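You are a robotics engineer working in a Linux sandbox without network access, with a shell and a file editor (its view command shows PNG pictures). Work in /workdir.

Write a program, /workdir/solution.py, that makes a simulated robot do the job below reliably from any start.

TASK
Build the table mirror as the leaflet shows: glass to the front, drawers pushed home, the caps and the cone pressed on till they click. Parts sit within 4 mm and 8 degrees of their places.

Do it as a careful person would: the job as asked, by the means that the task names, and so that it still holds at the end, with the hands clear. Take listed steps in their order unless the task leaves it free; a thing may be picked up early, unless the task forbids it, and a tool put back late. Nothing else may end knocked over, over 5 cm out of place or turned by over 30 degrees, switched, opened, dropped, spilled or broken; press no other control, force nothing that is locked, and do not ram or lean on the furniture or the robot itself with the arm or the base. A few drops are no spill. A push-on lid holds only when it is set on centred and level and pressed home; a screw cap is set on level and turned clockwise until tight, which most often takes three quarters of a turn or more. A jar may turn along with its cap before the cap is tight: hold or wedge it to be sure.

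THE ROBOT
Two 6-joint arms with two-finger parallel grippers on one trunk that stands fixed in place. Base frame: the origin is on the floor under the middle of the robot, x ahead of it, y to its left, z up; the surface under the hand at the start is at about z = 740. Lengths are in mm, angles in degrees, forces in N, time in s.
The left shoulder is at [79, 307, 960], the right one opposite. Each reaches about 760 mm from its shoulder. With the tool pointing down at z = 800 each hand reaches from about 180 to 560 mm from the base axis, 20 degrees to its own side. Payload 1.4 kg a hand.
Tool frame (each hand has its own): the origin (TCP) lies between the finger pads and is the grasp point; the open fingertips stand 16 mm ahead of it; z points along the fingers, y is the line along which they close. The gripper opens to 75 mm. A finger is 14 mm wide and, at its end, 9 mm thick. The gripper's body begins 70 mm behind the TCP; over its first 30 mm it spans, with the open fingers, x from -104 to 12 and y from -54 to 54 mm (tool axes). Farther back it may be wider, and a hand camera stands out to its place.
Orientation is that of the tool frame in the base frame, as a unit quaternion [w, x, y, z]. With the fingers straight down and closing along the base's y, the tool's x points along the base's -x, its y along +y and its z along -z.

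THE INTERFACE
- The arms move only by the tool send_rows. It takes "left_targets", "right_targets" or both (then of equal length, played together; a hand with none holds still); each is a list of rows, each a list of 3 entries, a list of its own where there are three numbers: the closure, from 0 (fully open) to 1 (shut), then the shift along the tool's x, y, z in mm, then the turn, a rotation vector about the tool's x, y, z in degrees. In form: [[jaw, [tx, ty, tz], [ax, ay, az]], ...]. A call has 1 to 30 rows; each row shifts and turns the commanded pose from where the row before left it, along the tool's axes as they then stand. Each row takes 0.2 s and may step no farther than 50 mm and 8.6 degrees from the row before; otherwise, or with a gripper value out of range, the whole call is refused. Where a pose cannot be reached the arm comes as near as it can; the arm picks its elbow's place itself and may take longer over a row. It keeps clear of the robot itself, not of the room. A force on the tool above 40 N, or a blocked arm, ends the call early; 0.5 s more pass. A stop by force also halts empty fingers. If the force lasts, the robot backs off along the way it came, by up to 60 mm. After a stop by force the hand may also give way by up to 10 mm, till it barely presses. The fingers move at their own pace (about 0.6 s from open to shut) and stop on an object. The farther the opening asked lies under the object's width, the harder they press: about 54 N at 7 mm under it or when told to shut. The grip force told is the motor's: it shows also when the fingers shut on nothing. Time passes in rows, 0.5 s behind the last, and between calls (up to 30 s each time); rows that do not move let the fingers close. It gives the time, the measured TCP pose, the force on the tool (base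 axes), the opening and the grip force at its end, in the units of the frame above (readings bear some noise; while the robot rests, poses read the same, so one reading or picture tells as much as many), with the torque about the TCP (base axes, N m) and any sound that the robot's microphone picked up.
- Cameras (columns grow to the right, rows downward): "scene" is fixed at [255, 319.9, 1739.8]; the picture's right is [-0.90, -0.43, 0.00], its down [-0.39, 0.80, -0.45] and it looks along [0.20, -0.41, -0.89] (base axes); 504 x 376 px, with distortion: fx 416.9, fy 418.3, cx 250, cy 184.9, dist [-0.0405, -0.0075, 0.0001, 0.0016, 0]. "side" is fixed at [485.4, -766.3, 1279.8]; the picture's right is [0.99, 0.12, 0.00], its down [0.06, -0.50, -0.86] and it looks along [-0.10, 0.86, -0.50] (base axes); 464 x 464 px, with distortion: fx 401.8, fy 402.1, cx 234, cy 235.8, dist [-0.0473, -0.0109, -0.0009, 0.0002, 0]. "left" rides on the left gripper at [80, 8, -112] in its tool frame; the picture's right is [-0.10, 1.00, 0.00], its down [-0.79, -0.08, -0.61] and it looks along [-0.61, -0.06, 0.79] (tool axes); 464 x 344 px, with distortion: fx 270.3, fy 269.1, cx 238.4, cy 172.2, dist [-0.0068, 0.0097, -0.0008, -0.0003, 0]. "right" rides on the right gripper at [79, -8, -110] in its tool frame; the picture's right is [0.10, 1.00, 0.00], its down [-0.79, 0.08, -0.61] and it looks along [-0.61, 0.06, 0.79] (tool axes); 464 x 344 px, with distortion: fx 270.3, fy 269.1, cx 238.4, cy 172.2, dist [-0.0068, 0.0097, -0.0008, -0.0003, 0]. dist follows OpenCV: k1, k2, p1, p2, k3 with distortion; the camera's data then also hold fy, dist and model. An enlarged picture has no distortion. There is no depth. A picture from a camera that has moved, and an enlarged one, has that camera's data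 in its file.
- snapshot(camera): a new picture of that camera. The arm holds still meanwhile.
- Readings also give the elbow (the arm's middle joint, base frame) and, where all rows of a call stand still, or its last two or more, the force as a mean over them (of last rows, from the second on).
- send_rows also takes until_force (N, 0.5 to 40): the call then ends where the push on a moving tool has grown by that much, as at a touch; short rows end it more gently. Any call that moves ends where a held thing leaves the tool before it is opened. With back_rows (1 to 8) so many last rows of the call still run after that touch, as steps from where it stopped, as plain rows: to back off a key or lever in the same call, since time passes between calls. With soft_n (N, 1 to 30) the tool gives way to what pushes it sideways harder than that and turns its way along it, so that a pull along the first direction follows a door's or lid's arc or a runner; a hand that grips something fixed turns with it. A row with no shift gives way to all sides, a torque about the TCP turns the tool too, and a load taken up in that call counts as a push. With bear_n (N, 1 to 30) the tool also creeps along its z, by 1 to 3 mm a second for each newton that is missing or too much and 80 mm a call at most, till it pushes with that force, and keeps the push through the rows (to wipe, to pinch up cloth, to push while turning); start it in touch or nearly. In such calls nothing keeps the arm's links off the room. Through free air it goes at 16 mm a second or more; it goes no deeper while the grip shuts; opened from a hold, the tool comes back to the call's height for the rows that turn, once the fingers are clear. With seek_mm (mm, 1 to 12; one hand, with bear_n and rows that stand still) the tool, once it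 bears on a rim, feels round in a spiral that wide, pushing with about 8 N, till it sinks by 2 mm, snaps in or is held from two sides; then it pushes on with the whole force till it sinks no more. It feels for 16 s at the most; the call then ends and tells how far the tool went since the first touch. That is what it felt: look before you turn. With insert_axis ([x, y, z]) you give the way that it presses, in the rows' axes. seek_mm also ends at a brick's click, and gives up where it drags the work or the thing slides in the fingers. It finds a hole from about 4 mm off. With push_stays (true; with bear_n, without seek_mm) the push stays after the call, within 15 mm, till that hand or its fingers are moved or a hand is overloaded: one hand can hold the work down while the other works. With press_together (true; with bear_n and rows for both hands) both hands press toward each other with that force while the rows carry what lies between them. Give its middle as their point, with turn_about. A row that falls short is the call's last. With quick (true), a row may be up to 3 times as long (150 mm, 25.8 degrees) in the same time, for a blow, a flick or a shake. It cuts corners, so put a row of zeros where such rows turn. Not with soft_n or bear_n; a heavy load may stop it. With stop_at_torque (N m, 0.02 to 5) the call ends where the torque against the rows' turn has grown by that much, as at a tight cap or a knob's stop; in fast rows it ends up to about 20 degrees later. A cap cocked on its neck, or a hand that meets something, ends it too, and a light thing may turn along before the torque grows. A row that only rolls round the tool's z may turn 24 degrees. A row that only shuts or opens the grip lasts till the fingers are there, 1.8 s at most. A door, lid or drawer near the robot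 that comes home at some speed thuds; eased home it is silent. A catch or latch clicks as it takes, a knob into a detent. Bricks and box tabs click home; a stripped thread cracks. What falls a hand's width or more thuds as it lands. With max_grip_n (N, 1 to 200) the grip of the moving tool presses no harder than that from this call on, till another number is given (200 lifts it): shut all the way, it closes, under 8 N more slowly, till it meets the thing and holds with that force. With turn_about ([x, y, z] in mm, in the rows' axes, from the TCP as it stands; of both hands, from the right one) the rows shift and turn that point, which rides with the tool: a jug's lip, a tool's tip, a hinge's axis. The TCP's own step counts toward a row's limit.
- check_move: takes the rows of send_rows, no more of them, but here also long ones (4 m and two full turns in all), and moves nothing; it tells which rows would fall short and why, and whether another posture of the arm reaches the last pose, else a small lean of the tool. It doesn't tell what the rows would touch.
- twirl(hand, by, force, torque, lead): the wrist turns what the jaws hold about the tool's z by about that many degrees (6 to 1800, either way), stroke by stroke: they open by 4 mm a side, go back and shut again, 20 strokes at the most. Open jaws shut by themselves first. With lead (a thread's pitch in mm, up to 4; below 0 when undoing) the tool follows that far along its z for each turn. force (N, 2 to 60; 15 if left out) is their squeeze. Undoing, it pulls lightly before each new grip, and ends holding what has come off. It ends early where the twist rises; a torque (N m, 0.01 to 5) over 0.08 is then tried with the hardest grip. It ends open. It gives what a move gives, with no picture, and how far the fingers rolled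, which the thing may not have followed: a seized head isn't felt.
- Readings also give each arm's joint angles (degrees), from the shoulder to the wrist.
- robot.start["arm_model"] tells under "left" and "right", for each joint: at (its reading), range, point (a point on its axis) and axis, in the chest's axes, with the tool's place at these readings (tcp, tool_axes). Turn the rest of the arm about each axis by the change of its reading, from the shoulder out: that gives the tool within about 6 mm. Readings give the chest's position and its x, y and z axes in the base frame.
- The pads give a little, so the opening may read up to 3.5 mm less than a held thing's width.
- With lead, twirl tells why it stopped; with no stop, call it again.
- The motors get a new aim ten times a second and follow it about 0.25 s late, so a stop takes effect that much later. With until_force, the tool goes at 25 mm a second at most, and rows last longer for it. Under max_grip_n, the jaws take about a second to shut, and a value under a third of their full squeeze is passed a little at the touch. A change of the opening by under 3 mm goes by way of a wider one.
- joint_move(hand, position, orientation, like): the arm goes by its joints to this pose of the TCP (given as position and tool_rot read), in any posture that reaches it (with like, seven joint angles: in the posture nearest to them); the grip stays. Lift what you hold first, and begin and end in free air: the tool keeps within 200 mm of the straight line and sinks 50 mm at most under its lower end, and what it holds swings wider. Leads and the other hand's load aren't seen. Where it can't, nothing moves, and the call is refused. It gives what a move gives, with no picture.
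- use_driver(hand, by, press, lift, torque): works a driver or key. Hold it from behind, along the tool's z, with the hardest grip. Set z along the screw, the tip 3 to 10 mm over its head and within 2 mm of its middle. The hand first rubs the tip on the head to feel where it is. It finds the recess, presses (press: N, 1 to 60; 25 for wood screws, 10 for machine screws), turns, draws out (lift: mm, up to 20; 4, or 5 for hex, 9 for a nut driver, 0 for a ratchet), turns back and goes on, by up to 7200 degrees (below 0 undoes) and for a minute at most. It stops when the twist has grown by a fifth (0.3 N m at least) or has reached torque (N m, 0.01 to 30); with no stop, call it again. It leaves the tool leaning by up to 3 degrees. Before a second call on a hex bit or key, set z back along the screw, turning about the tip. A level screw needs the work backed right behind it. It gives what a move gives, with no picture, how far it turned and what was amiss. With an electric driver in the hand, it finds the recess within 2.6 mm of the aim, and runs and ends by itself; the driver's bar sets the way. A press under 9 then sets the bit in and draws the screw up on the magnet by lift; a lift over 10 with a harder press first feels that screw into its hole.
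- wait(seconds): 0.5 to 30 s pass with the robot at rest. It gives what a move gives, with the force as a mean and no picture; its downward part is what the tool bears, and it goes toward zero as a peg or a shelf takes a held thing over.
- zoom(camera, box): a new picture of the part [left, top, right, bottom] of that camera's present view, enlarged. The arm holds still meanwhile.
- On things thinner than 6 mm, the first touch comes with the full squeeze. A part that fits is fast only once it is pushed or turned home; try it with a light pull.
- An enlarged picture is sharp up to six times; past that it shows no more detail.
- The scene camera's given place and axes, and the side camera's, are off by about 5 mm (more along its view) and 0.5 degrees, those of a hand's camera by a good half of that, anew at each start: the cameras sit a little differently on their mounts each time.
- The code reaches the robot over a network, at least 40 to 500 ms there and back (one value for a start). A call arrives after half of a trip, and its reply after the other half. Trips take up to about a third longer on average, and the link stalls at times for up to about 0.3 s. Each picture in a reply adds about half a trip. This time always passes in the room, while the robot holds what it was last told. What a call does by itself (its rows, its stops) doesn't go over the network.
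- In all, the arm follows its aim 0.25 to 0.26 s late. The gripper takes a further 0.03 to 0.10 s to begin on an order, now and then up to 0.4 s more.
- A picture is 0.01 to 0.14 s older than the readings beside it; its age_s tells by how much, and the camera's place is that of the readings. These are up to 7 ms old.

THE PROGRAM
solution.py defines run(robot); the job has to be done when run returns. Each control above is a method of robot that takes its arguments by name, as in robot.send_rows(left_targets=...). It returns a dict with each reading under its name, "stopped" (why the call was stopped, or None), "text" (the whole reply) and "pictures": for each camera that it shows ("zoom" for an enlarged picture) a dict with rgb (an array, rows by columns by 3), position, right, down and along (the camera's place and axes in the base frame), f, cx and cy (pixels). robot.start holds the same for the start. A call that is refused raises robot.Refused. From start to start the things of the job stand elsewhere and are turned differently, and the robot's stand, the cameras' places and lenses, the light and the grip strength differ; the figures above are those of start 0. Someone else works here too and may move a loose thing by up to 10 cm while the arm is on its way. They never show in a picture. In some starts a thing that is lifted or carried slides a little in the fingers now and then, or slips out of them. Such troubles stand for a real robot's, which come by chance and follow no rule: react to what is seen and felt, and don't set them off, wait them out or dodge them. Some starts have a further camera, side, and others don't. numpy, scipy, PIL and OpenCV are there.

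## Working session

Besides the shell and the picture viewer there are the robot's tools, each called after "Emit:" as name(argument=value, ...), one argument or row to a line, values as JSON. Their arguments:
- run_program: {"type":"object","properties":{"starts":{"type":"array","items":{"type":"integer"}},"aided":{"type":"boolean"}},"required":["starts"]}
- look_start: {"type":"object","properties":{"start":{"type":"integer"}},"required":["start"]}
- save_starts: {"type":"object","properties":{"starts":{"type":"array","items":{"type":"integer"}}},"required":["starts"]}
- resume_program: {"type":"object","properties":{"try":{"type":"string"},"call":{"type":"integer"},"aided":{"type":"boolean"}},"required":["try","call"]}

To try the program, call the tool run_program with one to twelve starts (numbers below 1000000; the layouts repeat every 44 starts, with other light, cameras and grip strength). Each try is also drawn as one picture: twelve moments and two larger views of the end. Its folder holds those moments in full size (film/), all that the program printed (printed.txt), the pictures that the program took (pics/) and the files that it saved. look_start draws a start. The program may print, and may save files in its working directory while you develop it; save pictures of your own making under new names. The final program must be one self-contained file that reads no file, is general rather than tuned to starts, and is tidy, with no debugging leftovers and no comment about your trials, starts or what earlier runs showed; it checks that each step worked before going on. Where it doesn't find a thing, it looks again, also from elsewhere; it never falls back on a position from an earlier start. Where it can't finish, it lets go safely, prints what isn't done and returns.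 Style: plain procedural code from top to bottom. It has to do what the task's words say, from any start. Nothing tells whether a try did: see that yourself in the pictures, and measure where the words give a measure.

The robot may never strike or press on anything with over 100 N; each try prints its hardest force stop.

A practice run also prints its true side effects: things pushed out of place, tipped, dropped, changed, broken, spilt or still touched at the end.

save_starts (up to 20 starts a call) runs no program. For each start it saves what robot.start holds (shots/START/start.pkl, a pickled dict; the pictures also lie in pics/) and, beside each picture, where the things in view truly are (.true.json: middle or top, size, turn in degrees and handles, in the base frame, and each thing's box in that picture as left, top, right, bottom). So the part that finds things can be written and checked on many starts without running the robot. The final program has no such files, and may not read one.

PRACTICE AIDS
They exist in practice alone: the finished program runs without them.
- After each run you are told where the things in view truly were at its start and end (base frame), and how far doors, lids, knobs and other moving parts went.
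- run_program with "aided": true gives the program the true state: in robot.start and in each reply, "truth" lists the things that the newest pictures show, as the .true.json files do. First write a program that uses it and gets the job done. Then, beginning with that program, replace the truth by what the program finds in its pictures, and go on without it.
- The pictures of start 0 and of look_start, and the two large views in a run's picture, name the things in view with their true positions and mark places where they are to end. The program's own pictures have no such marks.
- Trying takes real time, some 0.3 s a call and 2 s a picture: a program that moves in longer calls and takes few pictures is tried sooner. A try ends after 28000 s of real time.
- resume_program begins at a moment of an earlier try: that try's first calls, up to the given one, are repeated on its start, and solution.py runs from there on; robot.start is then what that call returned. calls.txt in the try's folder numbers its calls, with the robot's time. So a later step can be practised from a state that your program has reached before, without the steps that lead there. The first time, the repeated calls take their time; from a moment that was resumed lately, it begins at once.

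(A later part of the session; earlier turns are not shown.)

```bash
cd /workdir && ls src tools v runs | head -120 && wc -l src/* solution.py && cat hook.py
```

```text
runs:
002_start0
003_start0
004_start0
005_start0
005_start17
005_start5
006_start1
006_start10
006_start12
006_start16
006_start2
006_start3
006_start4
006_start5
006_start7
006_start8
007_start0
007_start5
008_start0
008_start5
009_start0
009_start5
010_start0
011_start4
012_start0
012_start5
013_start0
013_start5
014_start5
015_start5
016_start5
017_start0
018_start0
018_start5
019_start0
019_start5
019_start8
020_start0
020_start5
020_start8
021_start0
021_start5
021_start8
022_start1
022_start10
022_start2
022_start3
022_start4
022_start6
022_start7
022_start9
023_start9
024_start9
025_start10
025_start11
025_start12
025_start2
025_start4
025_start6
025_start7
025_start9
026_start1
026_start13
026_start14
026_start15
026_start16
026_start17
026_start18
026_start3
027_start19
027_start46
027_start54
027_start55
027_start58
027_start60
027_start61
027_start62

src:
__pycache__
cell.py
debug.py
dev0.py
dev1.py
find.py
geo.py
head.txt
job.py
kin.py
move.py
parts.py
plan.py
see.py
shape.py

tools:
allplan.sh
brief.sh
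build.py
dv.py
ed.py
endtruth.py
joints.py
lg.sh
log.sh
mont.py
old
r1.py
refit.py
replay.py
rest.py
seq.py
series.py
st.py
t_find.py
t_mirror.py
t_plan.py
t_survey.py
t_top.py
      0 src/__pycache__
    318 src/cell.py
    216 src/debug.py
     63 src/dev0.py
     33 src/dev1.py
    213 src/find.py
     75 src/geo.py
     10 src/head.txt
    628 src/job.py
     56 src/kin.py
    244 src/move.py
    139 src/parts.py
    338 src/plan.py
    340 src/see.py
    131 src/shape.py
   2695 solution.py
   5499 totalwc: src/__pycache__: Is a directory
```

```bash
cd /workdir && cat hook.py; cat src/head.txt src/geo.py src/kin.py src/shape.py src/parts.py
```

```text
MOST_TROUBLES = 5
"""Build the table mirror as the leaflet shows.

The fixed camera finds the parts by laying their shapes on its pictures. The hand cameras then tell where
the hands truly are, and guide each part into its seat.
"""
import cv2
import numpy as np
from scipy.linalg import block_diag
from scipy.spatial import ConvexHull
from scipy.spatial.transform import Rotation
import numpy as np
import cv2
from scipy.spatial.transform import Rotation


# ---------------------------------------------------------------- rigid motions (mm, degrees)

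def rot(vec):
    return cv2.Rodrigues(np.radians(np.asarray(vec, float)))[0]


def rotvec(R):
    return np.degrees(Rotation.from_matrix(R[:3, :3]).as_rotvec())


def pose(p=(0, 0, 0), turn=(0, 0, 0)):
    T = np.eye(4)
    T[:3, :3] = rot(turn)
    T[:3, 3] = p
    return T


def inv(T):
    out = np.eye(4)
    out[:3, :3] = T[:3, :3].T
    out[:3, 3] = -T[:3, :3].T @ T[:3, 3]
    return out


def apply(T, pts):
    return np.asarray(pts, float) @ T[:3, :3].T + T[:3, 3]


def shifted(T, d):
    out = T.copy()
    out[:3, 3] += d
    return out


def unit(v):
    v = np.asarray(v, float)
    return v / np.maximum(np.linalg.norm(v, axis=-1, keepdims=True), 1e-9)


def yaw_of(T):
    return np.degrees(np.arctan2(T[1, 0] - T[0, 1], T[0, 0] + T[1, 1]))


def tilt_of(T):
    return np.degrees(np.arccos(np.clip(T[2, 2], -1, 1)))


def wrap(a, period=360.0):
    return (a + period / 2) % period - period / 2


def gap_between(A, B):
    """Distance and angle between two poses."""
    return np.linalg.norm(A[:3, 3] - B[:3, 3]), np.linalg.norm(rotvec(inv(A) @ B))


def alike(poses, T, turn, shift):
    """Which poses differ from T by less than about this turn (in radians) and shift."""
    return np.abs((poses - T)[..., :3, :] / (turn, turn, turn, shift)).max(axis=(-1, -2)) < 1


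def blend(A, B, s):
    T = A @ pose(turn=s * rotvec(inv(A) @ B))
    T[:3, 3] = (1 - s) * A[:3, 3] + s * B[:3, 3]
    return T


def tool_down(p, heading=0.0, pitch=0.0, roll=0.0):
    """Tool pose whose camera faces along heading; pitch leans the fingers that way, roll sideways."""
    return pose(p, (0, 0, heading)) @ pose(turn=(roll, 0, 0)) @ pose(turn=(0, 180 - pitch, 0))
from geo import *


# ---------------------------------------------------------------- arm kinematics

SIDE, OTHER = {'left': 1.0, 'right': -1.0}, {'left': 'right', 'right': 'left'}
BASE_X, BASE_Y, BASE_Z, SHOULDER_OUT = 60.0, 300.0, 960.0, 20.0
UPPER_ARM, FOREARM, WRIST_LINK = 264.0, (245.0, 60.0), 74.0
WRIST_IN_TOOL = np.array([-44.0, 0.0, -166.3])
JOINT_LOW = np.array([-148.0, -88.0, 23.0, -88.0, 2.0, -118.0])
JOINT_HIGH = np.array([173.0, 118.0, 175.0, 88.0, 178.0, 118.0])
TOOL_AT_REST = np.diag([-1.0, 1.0, -1.0])
PARKED = np.array([-35.0, -25.0, 120.0, 85.0, 90.0, 0.0])


def links(hand, q):
    """Frames of the six links, each at its joint, and then the tool's."""
    s = SIDE[hand]
    T1 = pose((BASE_X, s * BASE_Y, BASE_Z), (0, 0, -s * q[0]))
    T2 = T1 @ pose((SHOULDER_OUT, 0, 0), (0, q[1], 0))
    T3 = T2 @ pose((0, 0, UPPER_ARM), (0, q[2] - 90, 0))
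    T4 = T3 @ pose((FOREARM[0], 0, FOREARM[1]), (0, q[3] - 90, 0))
    T5 = T4 @ pose((0, 0, -WRIST_LINK), (s * (q[4] - 90), 0, 0))
    T6 = T5 @ pose(turn=(0, 0, s * q[5]))
    return [T1, T2, T3, T4, T5, T6, T6 @ pose(turn=(0, 180, 0)) @ pose(-WRIST_IN_TOOL)]


def forward(hand, q):
    return links(hand, q)[-1]


def inverse(hand, T):
    """Joint angles for a tool pose, or for an array of them; out of reach, the elbow's is past its limit."""
    s = SIDE[hand]
    x, y, z = np.moveaxis(T[..., :3, :3] @ WRIST_IN_TOOL + T[..., :3, 3] - (BASE_X, s * BASE_Y, BASE_Z), -1, 0)
    az = np.arctan2(y, x)
    M = T[..., :3, :3] @ TOOL_AT_REST
    ahead = np.cos(az) * M[..., 0, 2] + np.sin(az) * M[..., 1, 2]
    aside = np.cos(az)[..., None] * M[..., 1, :] - np.sin(az)[..., None] * M[..., 0, :]
    pitch = np.arctan2(ahead, M[..., 2, 2])
    lean = -np.arcsin(np.clip(aside[..., 2], -1, 1))
    spin = np.arctan2(aside[..., 0], aside[..., 1])
    r = np.hypot(x, y) + WRIST_LINK * np.sin(pitch) - SHOULDER_OUT
    h = z + WRIST_LINK * np.cos(pitch)
    fore = np.hypot(*FOREARM)
    c = (r * r + h * h - UPPER_ARM ** 2 - fore ** 2) / (2 * UPPER_ARM * fore)
    bend = np.arccos(np.clip(c, -1, 1)) - 2 * np.maximum(c - 1, 0)
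    q2 = np.arctan2(r, h) - np.arctan2(fore * np.sin(bend), UPPER_ARM + fore * np.cos(bend))
    q3 = bend + np.arctan2(FOREARM[1], FOREARM[0])
    q4 = wrap(pitch - q2 - q3 + np.pi, 2 * np.pi)
    return np.degrees(np.stack([-s * az, q2, q3, q4, np.pi / 2 + s * lean, s * spin], axis=-1))


def margin_of(q):
    """Degrees from the nearest joint limit."""
    return np.minimum(q - JOINT_LOW, JOINT_HIGH - q).min(axis=-1)
from geo import *
from scipy.spatial import ConvexHull


# ---------------------------------------------------------------- shapes made of convex solids

def box(xs, ys, zs):
    return np.stack(np.meshgrid(xs, ys, zs, indexing='ij'), axis=-1).reshape(-1, 3).astype(float)


def circle(r, z, at=(0, 0), n=24):
    a = np.arange(n) * 2 * np.pi / n
    r = r * 2 / (1 + np.cos(np.pi / n))
    return np.c_[at[0] + r * np.cos(a), at[1] + r * np.sin(a), np.full(n, float(z))]


def turned(profile, at=(0, 0), n=24):
    return np.vstack([circle(r, z, at, n) for r, z in profile])


def along_y(pts, height=0.0):
    """Lay a shape that was turned about z along y."""
    return np.c_[pts[:, 0], pts[:, 2], pts[:, 1] + height]


def quad(xs, ys, zs):
    return box(xs, ys, zs)[[0, 1, 3, 2]]


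def hull_of(pts):
    """Faces (as planes), edges (ends and both face normals) and triangles of a convex solid."""
    hull = ConvexHull(pts)
    edges = []
    for i, tri in enumerate(hull.simplices):
        for k, j in enumerate(hull.neighbors[i]):
            if j > i and hull.equations[i, :3] @ hull.equations[j, :3] < 0.99999:
                a, b = np.delete(tri, k)
                edges.append((pts[a], pts[b], hull.equations[i, :3], hull.equations[j, :3]))
    return np.unique(hull.equations.round(6), axis=0), edges, hull


def depth_in(shape, pts):
    """Distance of points from each solid of a shape, below 0 inside (a lower bound outside)."""
    planes = shape['planes']
    return np.maximum.reduceat(pts @ planes[:, :3].T + planes[:, 3], shape['first'], axis=1)


def make_shape(solids, lines=(), step=1.5, skin_step=5.0):
    """A shape from (points, colour) solids and lines or loops, given as (points, normal), on their faces."""
    hulls = [hull_of(np.asarray(p, float)) for p, _ in solids]
    shape = {'planes': np.vstack([h[0] for h in hulls]),
             'first': np.cumsum([0] + [len(h[0]) for h in hulls[:-1]]),
             'solids': [p for p, _ in solids], 'corners': np.vstack([p for p, _ in solids]), 'feet': 0.0}
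    colours = shape['colours'] = np.array([c for _, c in solids])
    edges = [e + (k,) for k, h in enumerate(hulls) for e in h[1]]
    for pts, normal in lines:
        normals = np.broadcast_to(normal, pts.shape)
        edges += [(a, b, n, n, -1) for a, b, n in zip(pts, np.roll(pts, -1, axis=0), normals)][len(pts) == 2:]
    rows = []
    for a, b, n1, n2, owner in edges:
        length = np.linalg.norm(b - a)
        n = max(1, round(length / step))
        rows += [np.r_[a + (b - a) * (i + 0.5) / n, (b - a) / length, n1, n2, owner, length / n] for i in range(n)]
    rows = np.array(rows)
    probes = np.vstack([shape['corners'], rows[rows[:, 12] >= 0, :3]])
    shape['probes'] = probes[np.unique(np.round(probes / 5), axis=0, return_index=True)[1]]
    p, n1, n2, owner = rows[:, :3], rows[:, 6:9], rows[:, 9:12], rows[:, 12].astype(int)
    sharp = (np.sum(n1 * n2, axis=1) < 0.8) | (owner < 0)
    alike = colours[owner][:, None] == colours[None, :]
    covered = [((depth_in(shape, p + 0.2 * d) < 0) & alike).any(axis=1) for d in (n1 - n2, n2 - n1, n1 + n2)]
    seam = sharp & (owner >= 0) & (covered[0] | covered[1]) & ~covered[2]
    shape.update(edge=p[~seam], way=rows[~seam, 3:6], n1=n1[~seam], n2=n2[~seam], sharp=sharp[~seam],
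                 length=rows[~seam, 13])
    rng = np.random.default_rng(0)
    skin = []
    for (pts, colour), (_, _, hull) in zip(solids, hulls):
        tri = np.asarray(pts, float)[hull.simplices]
        area = np.linalg.norm(np.cross(tri[:, 1] - tri[:, 0], tri[:, 2] - tri[:, 0]), axis=1) / 2
        n = int(area.sum() / skin_step ** 2) + 1
        pick = np.searchsorted(np.cumsum(area), (np.arange(n) + 0.5) / n * area.sum())
        mix = rng.dirichlet((1, 1, 1), n)
        skin.append((np.einsum('nk,nkd->nd', mix, tri[pick]), hull.equations[pick, :3], np.full(n, colour)))
    p, normal, colour = (np.concatenate(x) for x in zip(*skin))
    outside = depth_in(shape, p + 0.2 * normal).min(axis=1) > 0
    shape.update(skin=p[outside], skin_normal=normal[outside], skin_colour=colour[outside])
    shape['middle'] = (shape['corners'].min(axis=0) + shape['corners'].max(axis=0)) / 2
    shape['half'] = np.ptp(shape['corners'], axis=0) / 2
    shape['radius'] = np.linalg.norm(shape['corners'] - shape['middle'], axis=1).max()
    return shape


def middle_of(shape, T):
    return apply(T, shape['middle'])


def moved(M, things):
    return [(shape, M @ T) for shape, T in things]


def hidden_by(shape, T, eye, pts, grow):
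    """Which points the shape at pose T, grown by some mm, hides from the eye."""
    back = inv(T)
    eye = apply(back, eye)
    rays = apply(back, pts) - eye
    to_middle = shape['middle'] - eye
    reach = np.clip(rays @ to_middle / np.sum(rays * rays, axis=1), 0, 1)
    near = np.linalg.norm(rays * reach[:, None] - to_middle, axis=1) < shape['radius'] + abs(grow)
    out = np.zeros(len(pts), bool)
    if near.any():
        planes = shape['planes']
        slope = rays[near] @ planes[:, :3].T
        slope[np.abs(slope) < 1e-9] = 1e-9
        t = (grow - planes[:, :3] @ eye - planes[:, 3]) / slope
        enter = np.maximum.reduceat(np.where(slope < 0, t, 0), shape['first'], axis=1)
        leave = np.minimum.reduceat(np.where(slope > 0, t, 1), shape['first'], axis=1)
        out[near] = (np.maximum(enter, 0) < np.minimum(leave, 1)).any(axis=1)
    return out


def distance_to(shape, T, pts, far=40.0):
    """Least distance of the points from the shape at pose T, up to far."""
    local = apply(inv(T), pts)
    local = local[(np.abs(local - shape['middle']) < shape['half'] + far).all(axis=1)]
    return min(far, depth_in(shape, local).min()) if len(local) else far


def distance_between(a, b, far=40.0):
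    """Distance between two (shape, pose) things, up to far; below 0 where they overlap."""
    if np.linalg.norm(middle_of(*a) - middle_of(*b)) > a[0]['radius'] + b[0]['radius'] + far:
        return far
    return min(distance_to(*one, apply(other[1], other[0]['probes']), far) for one, other in ((a, b), (b, a)))
from shape import *


# ---------------------------------------------------------------- the parts and the gripper
# Each part's origin is the middle of its foot (a drawer's: of its front's foot; the mirror's: its centre),
# with x to the right and y to the back as seen from its front.

TABLE_Z, FELT_Z = 740.0, 748.0
UP, FRONT = np.array([0, 0, 1.0]), np.array([0, -1.0, 0])
CHEST_TOP, BAY_FLOOR, BAY_PITCH, BAY_SUNK = 52.3, 12.1, 64.0, 4.0
SOCKETS, RING, PEG = [(-74.1, 26.5), (74.1, 26.5)], (-40.1, -18.8), (50.1, -21.7)
POST_HEIGHT, FORK_DEPTH, TAB_HALF, CAP_DEPTH, DRAWER_LENGTH = 107.0, 32.0, 10.4, 9.0, 90.0
DRAWERS = {'green drawer': -BAY_PITCH, 'pink drawer': 0.0, 'purple drawer': BAY_PITCH}


def square(at, half, zs):
    return box((at[0] - half, at[0] + half), (at[1] - half, at[1] + half), zs)


def chest_shape():
    solids = [(box((-98, 98), (-50, 50), (9, CHEST_TOP)), 'white'),
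              (turned([(3.8, CHEST_TOP), (3.8, CHEST_TOP + 7.2)], PEG, 12), 'white')]
    solids += [(square(at, 11.2, (CHEST_TOP, 74.2)), 'gold') for at in SOCKETS]
    lines = [(quad((x - 30.15, x + 30.15), (-50,), (11.9, 49.6)), FRONT) for x in DRAWERS.values()]
    lines += [(square(at, 8.5, (74.2,))[[0, 1, 3, 2]], UP) for at in SOCKETS]
    outward = circle(1, 0, n=32)
    for radius, facing in ((25.2, outward), (22.9, -outward)):
        lines += [(circle(radius, CHEST_TOP + 4, RING, 32), UP), (circle(radius, CHEST_TOP, RING, 32), facing)]
    return dict(make_shape(solids, lines), feet=9.0)


def drawer_shape(colour):
    tray = np.vstack([box((-28.9, 28.9), (3, 87), (0, 31.2)), box((-28, 28), (DRAWER_LENGTH,), (2.5, 31.2))])
    return make_shape([(box((-29, 29), (0, 3), (0, 34)), colour), (tray, colour),
                       (along_y(turned([(6.5, -13), (6.5, -6.7)], n=16), 17), 'gold'),
                       (along_y(turned([(3.4, -6.7), (3.4, 0)], n=12), 17), 'gold')],
                      [(quad((-26, 26), (3.3, DRAWER_LENGTH - 3), (31.2,)), UP), (box((-29, 29), (0,), (3,)), FRONT)],
                      skin_step=4)


def post_shape():
    fork = POST_HEIGHT - FORK_DEPTH
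    tines = [np.vstack([box((-6.9, 6.9), (s * 3.1, s * 6.9), (fork, POST_HEIGHT - 3)),
                        box((-6.9, 6.9), (s * 5.7, s * 6.9), (POST_HEIGHT,))]) for s in (-1, 1)]
    return make_shape([(p, 'gold') for p in [square((0, 0), 6.9, (0, fork))] + tines], step=1.0, skin_step=3)


def mirror_shape():
    tabs = [(box((s * 55, s * 80.5), (-2.35, 2.35), (-TAB_HALF, TAB_HALF)), 'rose') for s in (-1, 1)]
    shape = make_shape([(along_y(turned([(54.6, -4.9), (56.6, -2.9), (56.6, 2.9), (54.6, 4.9)], n=48)), 'rose')] + tabs,
                       [(along_y(circle(51.1, -4.9, n=48)), FRONT)], skin_step=3)
    glass = (shape['skin'][:, 1] < -4.8) & (np.hypot(shape['skin'][:, 0], shape['skin'][:, 2]) < 52)
    shape['skin_colour'][glass] = ''
    return shape


def stand_shape():
    solids = [(box((-83.7, 83.7), (-62, 62), (0, 3.5)), 'white')]
    for s in (-1, 1):
        xs = (s * 74.2 - 7.8, s * 74.2 + 7.8)
        solids += [(square((s * 40, -45), 13, (3.5, 21.6)), 'wood'), (box(xs, (32.2, 57.8), (3.5, 52)), 'wood'),
                   (box(xs, (32.2, 40.9), (52, 66)), 'wood'), (box(xs, (49.1, 57.8), (52, 66)), 'wood')]
    return make_shape(solids, [(square((s * 40, -45), 9, (21.6,))[[0, 1, 3, 2]], UP) for s in (-1, 1)])


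def finger_shape(side):
    """A finger whose pad lies in y = 0; only its outline is trusted."""
    rings = [box((a, b), (0, side * y), (z,)) for z, a, b, y in (
        (14.6, -2.5, 5, 2.8), (12, -6.9, 7, 2.8), (-4, -19.5, 7.7, 4.4), (-24, -31.4, 8.6, 9.6), (-48, -48, 10, 18.9),
        (-68, -66, 11, 21))]
    heel = box((-102, 11), (0, side * 21), (-68, -52))
    shape = make_shape([(np.vstack(pair), 'black') for pair in zip(rings, rings[1:])] + [(heel, '')], step=1.0)
    near_tip = shape['edge'][:, 2] > -44
    shape.update({key: shape[key][near_tip] for key in ('edge', 'way', 'n1', 'n2', 'length')})
    shape['sharp'] = np.zeros(near_tip.sum(), bool)
    return shape


def finger_hull(side):
    """The space that a finger keeps for itself: it touches things as if its hollow back were filled."""
    return make_shape([(np.vstack([box((-8, 7), (0, side * 8), (15,)), box((-100, 11), (0, side * 21), (-68, -57))]), '')],
                      step=4, skin_step=30)


def all_shapes():
    shapes = {name: drawer_shape(name.split()[0]) for name in DRAWERS}
    shapes.update(
        chest=chest_shape(), post=post_shape(), mirror=mirror_shape(), stand=stand_shape(),
        board=make_shape([(box((-296.8, 296.8), (-146.8, 146.8), (-0.1, 0)), 'felt')], step=3, skin_step=15),
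        cap=make_shape([(turned([(13.2, 0), (13.4, 12), (11.4, 17.5), (8.3, 20.2), (2, 22)]), 'white')], step=1, skin_step=2),
        cone=make_shape([(turned([(11.9, 0), (11.95, 8.8), (2.2, 49.2)]), 'yellow')], step=1, skin_step=2),
        dish=make_shape([(turned([(22.05, 0.1), (22.05, 15.8)], n=32), 'blue')], [(circle(19, 15.8, n=32), UP)], 1, 3),
        palm=make_shape([(box((-104, 9), (-54, 54), (-100, -68)), ''), (square((-44, 0), 30, (-205, -100)), '')],
                        step=5, skin_step=30),
        bracket=make_shape([(box((-14, 85), (-14, 14), (-132, -120)), '')], step=5, skin_step=30),
        camera=make_shape([(square((0, 0), 13, (-26, 0)), '')], step=5),
        fingers=(finger_shape(1), finger_shape(-1)), hulls=(finger_hull(1), finger_hull(-1)),
        trunk=make_shape([(box((-150, 160), (-430, 430), (800, 860)), '')]
                         + [(turned([(48, 860), (48, 1010)], (60, y), 12), '') for y in (-300, 300)], step=200, skin_step=500))
    return shapes


SHAPES = all_shapes()


ROUND = ('dish', 'cone', 'cap')
SEATS = {'cone': [pose(PEG + (CHEST_TOP,))], 'dish': [pose(RING + (CHEST_TOP,))],
         'post': [pose(at + (CHEST_TOP,)) for at in SOCKETS],
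         'mirror': [pose((0, SOCKETS[0][1], CHEST_TOP + POST_HEIGHT - FORK_DEPTH + TAB_HALF))],
         'cap': [pose(at + (CHEST_TOP + POST_HEIGHT - CAP_DEPTH,)) for at in SOCKETS],
         **{name: [pose((x, BAY_SUNK - 50, BAY_FLOOR))] for name, x in DRAWERS.items()}}
ABOUT = pose(turn=(0, 0, 180))
STAND_SEATS = {'mirror': [pose((0, 45, 64))], 'post': [pose((x, -45, 3.5)) for x in (-40, 40)]}
TOPS = {'chest': CHEST_TOP, 'stand': 3.5}     # what a part may fall on
# colour, width and height of the patch that gives a thing away
PATCHES = {'chest': ('white', 100, 45), 'stand': ('white', 110, 4), 'drawer': (None, 60, 18), 'dish': ('blue', 40, 9),
           'cone': ('yellow', 22, 18), 'cap': ('white', 24, 13), 'post': ('gold', 50, 10), 'mirror': ('rose', 120, 10)}
# the turns from upright in which a part may lie after a fall
FALLEN = {'drawer': [(0, 90, 0), (0, -90, 0), (180, 0, 0), (-90, 0, 0)], 'dish': [(90, 0, 0)], 'cone': [(103.5, 0, 0)],
          'cap': [(90, 0, 0), (180, 0, 0)], 'post': [(90, 0, 0), (0, 90, 0)], 'mirror': [(90, 0, 0), (-90, 0, 0)]}


def kind_of(name):
    return name.rstrip(' 12').split()[-1]


def shape_of(name):
    return SHAPES[name.rstrip(' 12')]


def seats_of(name):
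    """Where on the chest a part belongs."""
    return SEATS[name.rstrip(' 12')]


def gripper_at(T, gap, fingers='fingers'):
    """The two fingers and the palm as (shape, pose)."""
    return [(SHAPES[fingers][0], T @ pose((0, gap / 2, 0))), (SHAPES[fingers][1], T @ pose((0, -gap / 2, 0))),
            (SHAPES['palm'], T)]
```

```bash
cd /workdir && cat src/see.py
```

```text
from shape import *
from scipy.linalg import block_diag


# ---------------------------------------------------------------- pictures and outline matching

def make_view(pic):
    """A picture without distortion, as a view."""
    rgb = np.ascontiguousarray(pic['rgb'])
    K = np.array([[pic['f'], 0, pic['cx']], [0, pic.get('fy', pic['f']), pic['cy']], [0, 0, 1.0]])
    if pic.get('dist') is not None:
        maps = cv2.initUndistortRectifyMap(K, np.array(pic['dist'], float), None, K, rgb.shape[1::-1], cv2.CV_32F)
        rgb = cv2.remap(rgb, *maps, cv2.INTER_LINEAR, borderMode=cv2.BORDER_REPLICATE)
    u, _, vt = np.linalg.svd(np.c_[pic['right'], pic['down'], pic['along']])
    told = shifted(np.eye(4), pic['position'])
    told[:3, :3] = u @ vt
    return view_of(rgb, K, told)


def view_of(rgb, K, told):
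    """A picture with its camera and its gradients."""
    tone = cv2.GaussianBlur(np.log(rgb.astype(np.float32) + 25), (0, 0), 0.8)
    tone = 2.0 * tone - tone.mean(axis=2, keepdims=True)
    gx, gy = (cv2.Sobel(tone, cv2.CV_32F, *d, scale=1 / 8) for d in ((1, 0), (0, 1)))
    floor = max(0.006, 2.5 * float(np.median(np.sqrt((gx * gx + gy * gy).mean(axis=2)))))
    return {'rgb': rgb, 'K': K, 'told': told, 'cam': told, 'gx': gx, 'gy': gy, 'floor': floor,
            'size': np.array(rgb.shape[1::-1])}


def project(view, pts):
    c = apply(inv(view['cam']), pts)
    depth = np.maximum(c[..., 2], 1.0)
    return c[..., :2] / depth[..., None] * np.diag(view['K'])[:2] + view['K'][:2, 2], depth


def at_height(view, uv, z):
    """Where the rays through the pixels meet a level plane."""
    rays = np.c_[(uv - view['K'][:2, 2]) / np.diag(view['K'])[:2], np.ones(len(uv))] @ view['cam'][:3, :3].T
    eye = view['cam'][:3, 3]
    return eye + rays * ((z - eye[2]) / np.minimum(rays[:, 2], -0.05))[:, None]


def in_picture(view, uv, border=3):
    return ((uv >= border) & (uv <= view['size'] - 1 - border)).all(axis=-1)


def unhidden(view, pts, own, others):
    eye = view['cam'][:3, 3]
    keep = np.arange(len(pts))
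    for (shape, T), grow in [(o, -0.25) for o in own] + [(o[:2], o[2]) for o in others]:
        keep = keep[~hidden_by(shape, T, eye, pts[keep], grow)]
    return keep


def outline(view, things, others=(), spacing=4.0, border=3):
    """Points on the edges of (shape, pose) things that the view shows: place, direction, weight, thing."""
    parts = []
    for k, (shape, T) in enumerate(things):
        sight = unit(apply(inv(T), view['cam'][:3, 3]) - shape['edge'])
        a, b = np.sum(sight * shape['n1'], axis=1), np.sum(sight * shape['n2'], axis=1)
        rim = a * b < 0
        i = np.flatnonzero(rim | (shape['sharp'] & (np.minimum(a, b) > 0.1)))
        pts, way = apply(T, shape['edge'][i]), shape['way'][i] @ T[:3, :3].T
        uv, depth = project(view, pts)
        span = np.linalg.norm(project(view, pts + way)[0] - uv, axis=1) * shape['length'][i]
        span[~in_picture(view, uv, border) | (depth < 20)] = 0
        chosen = np.diff(np.cumsum(np.minimum(span / spacing, 1)) // 1, prepend=0) > 0
        weight = np.where(rim[i], 1.0, 0.5) * np.clip(span / spacing, 1, 3)
        parts.append(np.c_[pts, way, weight, np.full(len(i), k)][chosen])
    rows = np.vstack(parts)
    rows = rows[unhidden(view, rows[:, :3], things, others)]
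    return rows[:, :3], rows[:, 3:6], rows[:, 6], rows[:, 7].astype(int)


def edge_normals(view, pts, way):
    uv = project(view, pts)[0]
    t = unit(project(view, pts + 0.1 * way)[0] - uv)
    return uv, np.c_[-t[:, 1], t[:, 0]]


def edge_strength(view, gx, gy, nx, ny):
    """How clearly there is an edge across the normal, and the raw gradient."""
    across = np.sqrt(np.mean((gx * nx + gy * ny) ** 2, axis=-1))
    along = np.sqrt(np.mean((gy * nx - gx * ny) ** 2, axis=-1))
    g = np.maximum(across - 1.5 * along, 0)
    return g / (g + 2 * view['floor']), across


def edges_near(view, uv, normal, reach):
    """Offsets (px) and strengths of the edges met along each normal."""
    steps = np.arange(-reach - 1, reach + 2, dtype=np.float32)
    side = np.c_[normal[:, 1], -normal[:, 0]]
    gx = gy = 0
    for s in (-1.5, 0, 1.5):
        at = ((uv + s * side)[:, None] + steps[None, :, None] * normal[:, None]).astype(np.float32)
        gx = gx + cv2.remap(view['gx'], at, None, cv2.INTER_LINEAR) / 3
        gy = gy + cv2.remap(view['gy'], at, None, cv2.INTER_LINEAR) / 3
    strength, g = edge_strength(view, gx, gy, normal[:, 0, None, None], normal[:, 1, None, None])
    a, b, c = g[:, :-2], g[:, 1:-1], g[:, 2:]
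    peak = (b > a) & (b >= c) & (strength[:, 1:-1] > 0.2)
    offset = steps[1:-1] + np.where(peak, 0.5 * (a - c) / np.minimum(a - 2 * b + c, -1e-9), 0)
    return offset, np.where(peak, strength[:, 1:-1], 0)


def best_edges(offset, strength, expected, sigma):
    like = strength ** 2 * np.exp(-0.5 * ((offset - expected[:, None]) / sigma[:, None]) ** 2)
    i, j = np.arange(len(like)), like.argmax(axis=1)
    return offset[i, j], strength[i, j], like[i, j]


def pixel_slopes(view, pts, normal, pivot):
    """Pixels along the normals for each mm of shift and each degree of turn about the pivot."""
    R = view['cam'][:3, :3]
    c = (pts - view['cam'][:3, 3]) @ R
    n = normal * np.diag(view['K'])[:2]
    d = (np.c_[n, -np.sum(n * c[:, :2], axis=1) / c[:, 2]] / c[:, 2:]) @ R.T
    return np.c_[d, np.radians(np.cross(pts - pivot, d))]


def motion(x, pivot):
    return pose(pivot + x[:3], x[3:]) @ pose(-pivot)


def as_vector(M, pivot):
    return np.r_[apply(M, pivot) - pivot, rotvec(M)]


def adjust(views, bodies, slacks, others, pivot, cov, start=None, blur=(3, 2, 1.4, 1.1)):
    """Lay the edges of bodies, each a list of (shape, pose) things, on those in the views of one camera.

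    The bodies share one motion about the pivot (covariance cov: the camera's error), and each has one of
    its own about its middle (covariances slacks); start holds first guesses of these motions.
    Gives the motions and their covariances, and each thing's amount of edges in view and matched share.
    """
    prior = block_diag(*[np.linalg.inv(c) for c in [cov] + list(slacks)])
    pivots = np.array([pivot] + [middle_of(*body[0]) for body in bodies])
    body_of = np.repeat(np.arange(len(bodies)), [len(body) for body in bodies]) + 1
    moves = list(start or [np.eye(4)] * len(pivots))
    info, share, amount = prior, np.zeros(len(body_of)), np.zeros(len(body_of))
    for sigma in blur:
        now = [thing for body, M in zip(bodies, moves[1:]) for thing in moved(moves[0] @ M, body)]
        centres = np.array([apply(M, p) for M, p in zip(moves, pivots)])
        rows = []
        for view in views:
            pts, way, weight, owner = outline(view, now, others)
            if len(pts):
                uv, normal = edge_normals(view, pts, way)
                J = np.zeros((len(pts), len(pivots), 6))
                J[:, 0] = pixel_slopes(view, pts, normal, centres[0])
                J[np.arange(len(pts)), body_of[owner]] = pixel_slopes(
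                    view, pts, normal, apply(moves[0], centres[body_of[owner]]))
                noise = np.hypot(0.9, 0.25 * view['K'][0, 0] / project(view, pts)[1])
                rows.append((J.reshape(len(pts), -1), weight, owner, noise)
                            + edges_near(view, uv, normal, int(3 * sigma * noise.max()) + 3))
        if not rows:
            break
        widest = max(row[4].shape[1] for row in rows)
        rows = [row[:4] + tuple(np.pad(a, ((0, 0), (0, widest - a.shape[1]))) for a in row[4:]) for row in rows]
        J, weight, owner, noise, offset, strength = (np.concatenate(x) for x in zip(*rows))
        x0 = np.concatenate([as_vector(M, p) for M, p in zip(moves, pivots)])
        x = np.zeros(len(x0))
        for _ in range(4):
            found, clear, like = best_edges(offset, strength, J @ x, sigma * noise)
            w = 0.25 * weight * like / noise ** 2
            info = prior + J.T @ (w[:, None] * J)
            x = np.linalg.solve(info, J.T @ (w * found) - prior @ x0)
        moves = [motion(d, p) @ M for d, p, M in zip(x.reshape(-1, 6), centres, moves)]
        fits = np.minimum(clear / 0.5, 1) * np.exp(-0.5 * ((found - J @ x) / (1.3 * noise)) ** 2)
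        amount = np.bincount(owner, weight, len(body_of))
        share = np.bincount(owner, weight * fits, len(body_of)) / np.maximum(amount, 1e-6)
    full = np.linalg.inv(info)
    return {'moves': moves, 'covs': [full[i:i + 6, i:i + 6] for i in range(0, len(full), 6)],
            'share': share, 'amount': amount}


def spread(*sigmas):
    return np.diag(np.square(np.array(sigmas, float)))


def cov_about(cov, T, point):
    """A covariance of motions in the frame T, as one in base axes about the point."""
    J = block_diag(T[:3, :3], T[:3, :3])
    J[:3, 3:] = np.radians(np.cross(T[:3, :3].T, point - T[:3, 3])).T
    return J @ cov @ J.T


EXACT = spread(*[0.001] * 6)


# ---------------------------------------------------------------- coarse search by edges and colours

# log(red / green), log(blue / green) and their spreads
COLOURS = {'white': (0.03, -0.05, 0.05, 0.06), 'felt': (-0.11, -0.16, 0.06, 0.07), 'gold': (0.21, -0.52, 0.12, 0.2),
           'yellow': (0.16, -0.72, 0.11, 0.2), 'blue': (-0.52, 0.28, 0.22, 0.14), 'green': (-0.5, -0.18, 0.16, 0.11),
           'pink': (0.52, 0.14, 0.2, 0.13), 'purple': (0.19, 0.46, 0.12, 0.22), 'rose': (0.3, 0.05, 0.12, 0.08),
           'wood': (0.18, -0.28, 0.08, 0.1), 'black': (0.0, 0.0, 0.12, 0.16)}
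DIRECTIONS = 8
LAYER = {name: DIRECTIONS + i for i, name in enumerate(COLOURS)}


def chroma(rgb):
    """log(red / green), log(blue / green) and the light; in the dark the cameras overstate the first two."""
    tone = np.log(cv2.GaussianBlur(rgb.astype(np.float32), (0, 0), 0.7) + 4)
    light = tone.max(axis=2)
    boost = 1 + 0.45 * np.clip(4.3 - light, 0, 1.3)
    return (tone[..., 0] - tone[..., 1]) / boost, (tone[..., 2] - tone[..., 1]) / boost, light


def colour_map(view, name):
    if 'chroma' not in view:
        view['chroma'] = chroma(view['rgb'])
    a, b, light = view['chroma']
    a0, b0, sa, sb = COLOURS[name]
    cast = view.get('cast', (0, 0))
    like = np.exp(-0.5 * (((a - a0 - cast[0]) / sa) ** 2 + ((b - b0 - cast[1]) / sb) ** 2) ** 2 / 3)
    if name == 'black':
        return np.maximum(like * np.clip((4.6 - light) / 0.4, 0, 1), light < 3.3).astype(np.float32)
    dark = (4.1 if name == 'white' else 3.5) - 0.6 * view.get('shaded', False)
    glare = 0.0 if name == 'felt' else 0.5 * (view['rgb'].min(axis=2) > 232)
    return np.maximum(like * np.clip((light - dark) / 0.4, 0, 1), glare).astype(np.float32)


def score_layers(view, soft, masked):
    """Edge strength by direction and likeness to each colour, softened; a rim and the mask say nothing."""
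    if 'layers' not in view:
        xx, xy, yy = ((a * b).mean(axis=2) for a, b in ((view['gx'],) * 2, (view['gx'], view['gy']), (view['gy'],) * 2))
        edges = []
        for a in np.arange(DIRECTIONS) * np.pi / DIRECTIONS:
            c, s = float(np.cos(a)), float(np.sin(a))
            across = np.maximum(xx * c * c + 2 * xy * c * s + yy * s * s, 0)
            g = np.maximum(np.sqrt(across) - 1.5 * np.sqrt(np.maximum(xx + yy - across, 0)), 0)
            edges.append(g * g / (g * g + 4 * view['floor'] ** 2))
        view['layers'] = {0: edges + [colour_map(view, name) for name in COLOURS]}
    if (soft, masked) not in view['layers']:
        disc = cv2.getStructuringElement(cv2.MORPH_ELLIPSE, (2 * int(soft * 0.7) + 1,) * 2)
        layers = [cv2.GaussianBlur(cv2.dilate(m, disc) if i < DIRECTIONS else m, (0, 0), 0.6 * soft)
                  for i, m in enumerate(view['layers'][0])]
        layers = np.pad(np.array(layers, np.float32), ((0, 0), (1, 1), (1, 1)), constant_values=0.3)
        if masked and 'mask' in view:
            layers[:, 1:-1, 1:-1][:, view['mask']] = 0.3
        view['layers'][soft, masked] = layers
    return view['layers'][soft, masked]


def skin_points(view, things, others, count, border=2):
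    """Up to count points on each thing's visible skin, with their colours' layers and their things."""
    rows = []
    for k, (shape, T) in enumerate(things):
        sight = unit(apply(inv(T), view['cam'][:3, 3]) - shape['skin'])
        pts = apply(T, shape['skin'])
        uv, depth = project(view, pts)
        facing = np.sum(sight * shape['skin_normal'], axis=1) > 0.2
        i = np.flatnonzero(facing & in_picture(view, uv, border) & (depth > 20))
        i = i[np.isin(shape['skin_colour'][i], list(LAYER))]
        for colour in np.unique(shape['skin_colour'][i]):
            j = i[shape['skin_colour'][i] == colour]
            j = j[::int(np.sqrt(len(i) * len(j)) / count) + 1]
            rows.append(np.c_[pts[j], np.full(len(j), LAYER[colour]), np.full(len(j), k)])
    rows = np.vstack(rows + [np.zeros((0, 5))])
    rows = rows[unhidden(view, rows[:, :3], things, others)]
    return rows[:, :3], rows[:, 3].astype(int), rows[:, 4].astype(int)


def search(view, things, others, pivot, cov, tries=3000, masked=True, keep=3):
    """The best few (score, motion) for the things, drawn at random with covariance cov.

    They are then improved step by step; with keep 0 the best draw is given as it is.
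    """
    rng = np.random.default_rng(1)
    root = np.linalg.cholesky(cov)
    pts, way, weight, _ = outline(view, things, others, 6.0, -30)
    skin, colour, _ = skin_points(view, things, others, 60, -30)
    if len(pts) < 6:
        return []
    thin, lean = slice(None, None, len(pts) // 260 + 1), slice(None, None, len(skin) // 140 + 1)
    pts, way, weight, skin, colour = pts[thin], way[thin], weight[thin], skin[lean], colour[lean]
    normal = edge_normals(view, pts, way)[1]
    layer = np.r_[np.round(np.arctan2(normal[:, 1], normal[:, 0]) / np.pi * DIRECTIONS).astype(int) % DIRECTIONS, colour]
    slopes = pixel_slopes(view, pts, normal, pivot) @ root
    sight = slopes.T @ slopes / len(pts)
    weight = np.r_[0.6 * weight / weight.sum(), np.full(len(skin), 0.4 / max(len(skin), 1))].astype(np.float32)
    pts = (np.vstack([pts, skin]) - pivot).astype(np.float32)
    back, (width, height), K = inv(view['cam']), view['size'], view['K'].astype(np.float32)

    def scores(z, soft):
        layers = score_layers(view, soft, masked)
        x = z @ root.T
        R = (back[:3, :3] @ Rotation.from_rotvec(np.radians(x[:, 3:])).as_matrix()).astype(np.float32)
        c = R @ pts.T + apply(back, pivot + x[:, :3]).astype(np.float32)[:, :, None]
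        depth = np.maximum(c[:, 2], 1)
        u = np.clip(c[:, 0] / depth * K[0, 0] + K[0, 2] + 1.5, 0, width + 1).astype(np.int32)
        v = np.clip(c[:, 1] / depth * K[1, 1] + K[1, 2] + 1.5, 0, height + 1).astype(np.int32)
        return layers[layer, v, u] @ weight - 0.003 * np.sum(z * z, axis=1)

    scatter = np.sqrt(np.trace(sight))
    soft = 6.0 if scatter > 16 else 3.0 if scatter > 5 else 1.5
    z = np.vstack([np.zeros((1, 6)), 1.2 * rng.standard_normal((tries, 6))])
    first = scores(z, soft)
    if not keep:
        return [(first.max(), motion(root @ z[first.argmax()], pivot))]
    z = z[np.argsort(-first)[:max(3, tries // 150)]]
    while soft >= 1.5:
        step = np.linalg.cholesky(np.linalg.inv(4 * np.eye(6) + sight / (0.6 * soft) ** 2))
        for shrink in (1.0, 1.0, 0.6, 0.35):
            trial = z[:, None] + shrink * rng.standard_normal((len(z), 30, 6)) @ step.T
            trial[:, 0] = z
            s = scores(trial.reshape(-1, 6), soft).reshape(len(z), -1)
            z, best = trial[np.arange(len(z)), s.argmax(axis=1)], s.max(axis=1)
        order = np.argsort(-best)[:max(3, len(z) * 2 // 3)]
        z, best, soft = z[order], best[order], soft / 2
    chosen = []
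    for i in range(len(z)):
        if all((z[i] - z[j]) @ sight @ (z[i] - z[j]) > 4 for j in chosen):
            chosen.append(i)
    return [(best[i], motion(root @ z[i], pivot)) for i in chosen[:keep]]


def colour_share(view, things, others):
    """How much of the things' visible skin has the colours that it should have."""
    pts, layer, _ = skin_points(view, things, others, 150)
    if len(pts) < 5:
        return 0.0
    u, v = np.round(project(view, pts)[0]).astype(int).T
    like = score_layers(view, 1.5, False)[layer, v + 1, u + 1]
    return float(np.average(like, weights=np.bincount(layer)[layer] ** -0.7))


def locate(views, body, others, cov, tries=1500, masked=True):
    """Search for a body round its supposed pose, first in the last view: its motion and how well it fits."""
    pivot = middle_of(*body[0])
    best = {'move': np.eye(4), 'cov': cov, 'share': 0.0, 'amount': 0.0, 'colour': 0.0, 'score': 0.0}
    for _, M in search(views[-1], body, others, pivot, cov, tries, masked):
        fit = adjust(views, [body], [cov], others, pivot, EXACT, [np.eye(4), M], (2, 1.4, 1.1))
        colour = colour_share(views[-1], moved(fit['moves'][1], body), others)
        share = fit['share'] @ fit['amount'] / max(fit['amount'].sum(), 1)
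        score = share * (0.3 + 0.7 * colour)
        if score > best['score']:
            best = {'move': fit['moves'][1], 'cov': fit['covs'][1], 'share': share, 'amount': fit['amount'].sum(),
                    'colour': colour, 'score': score}
    return best
```

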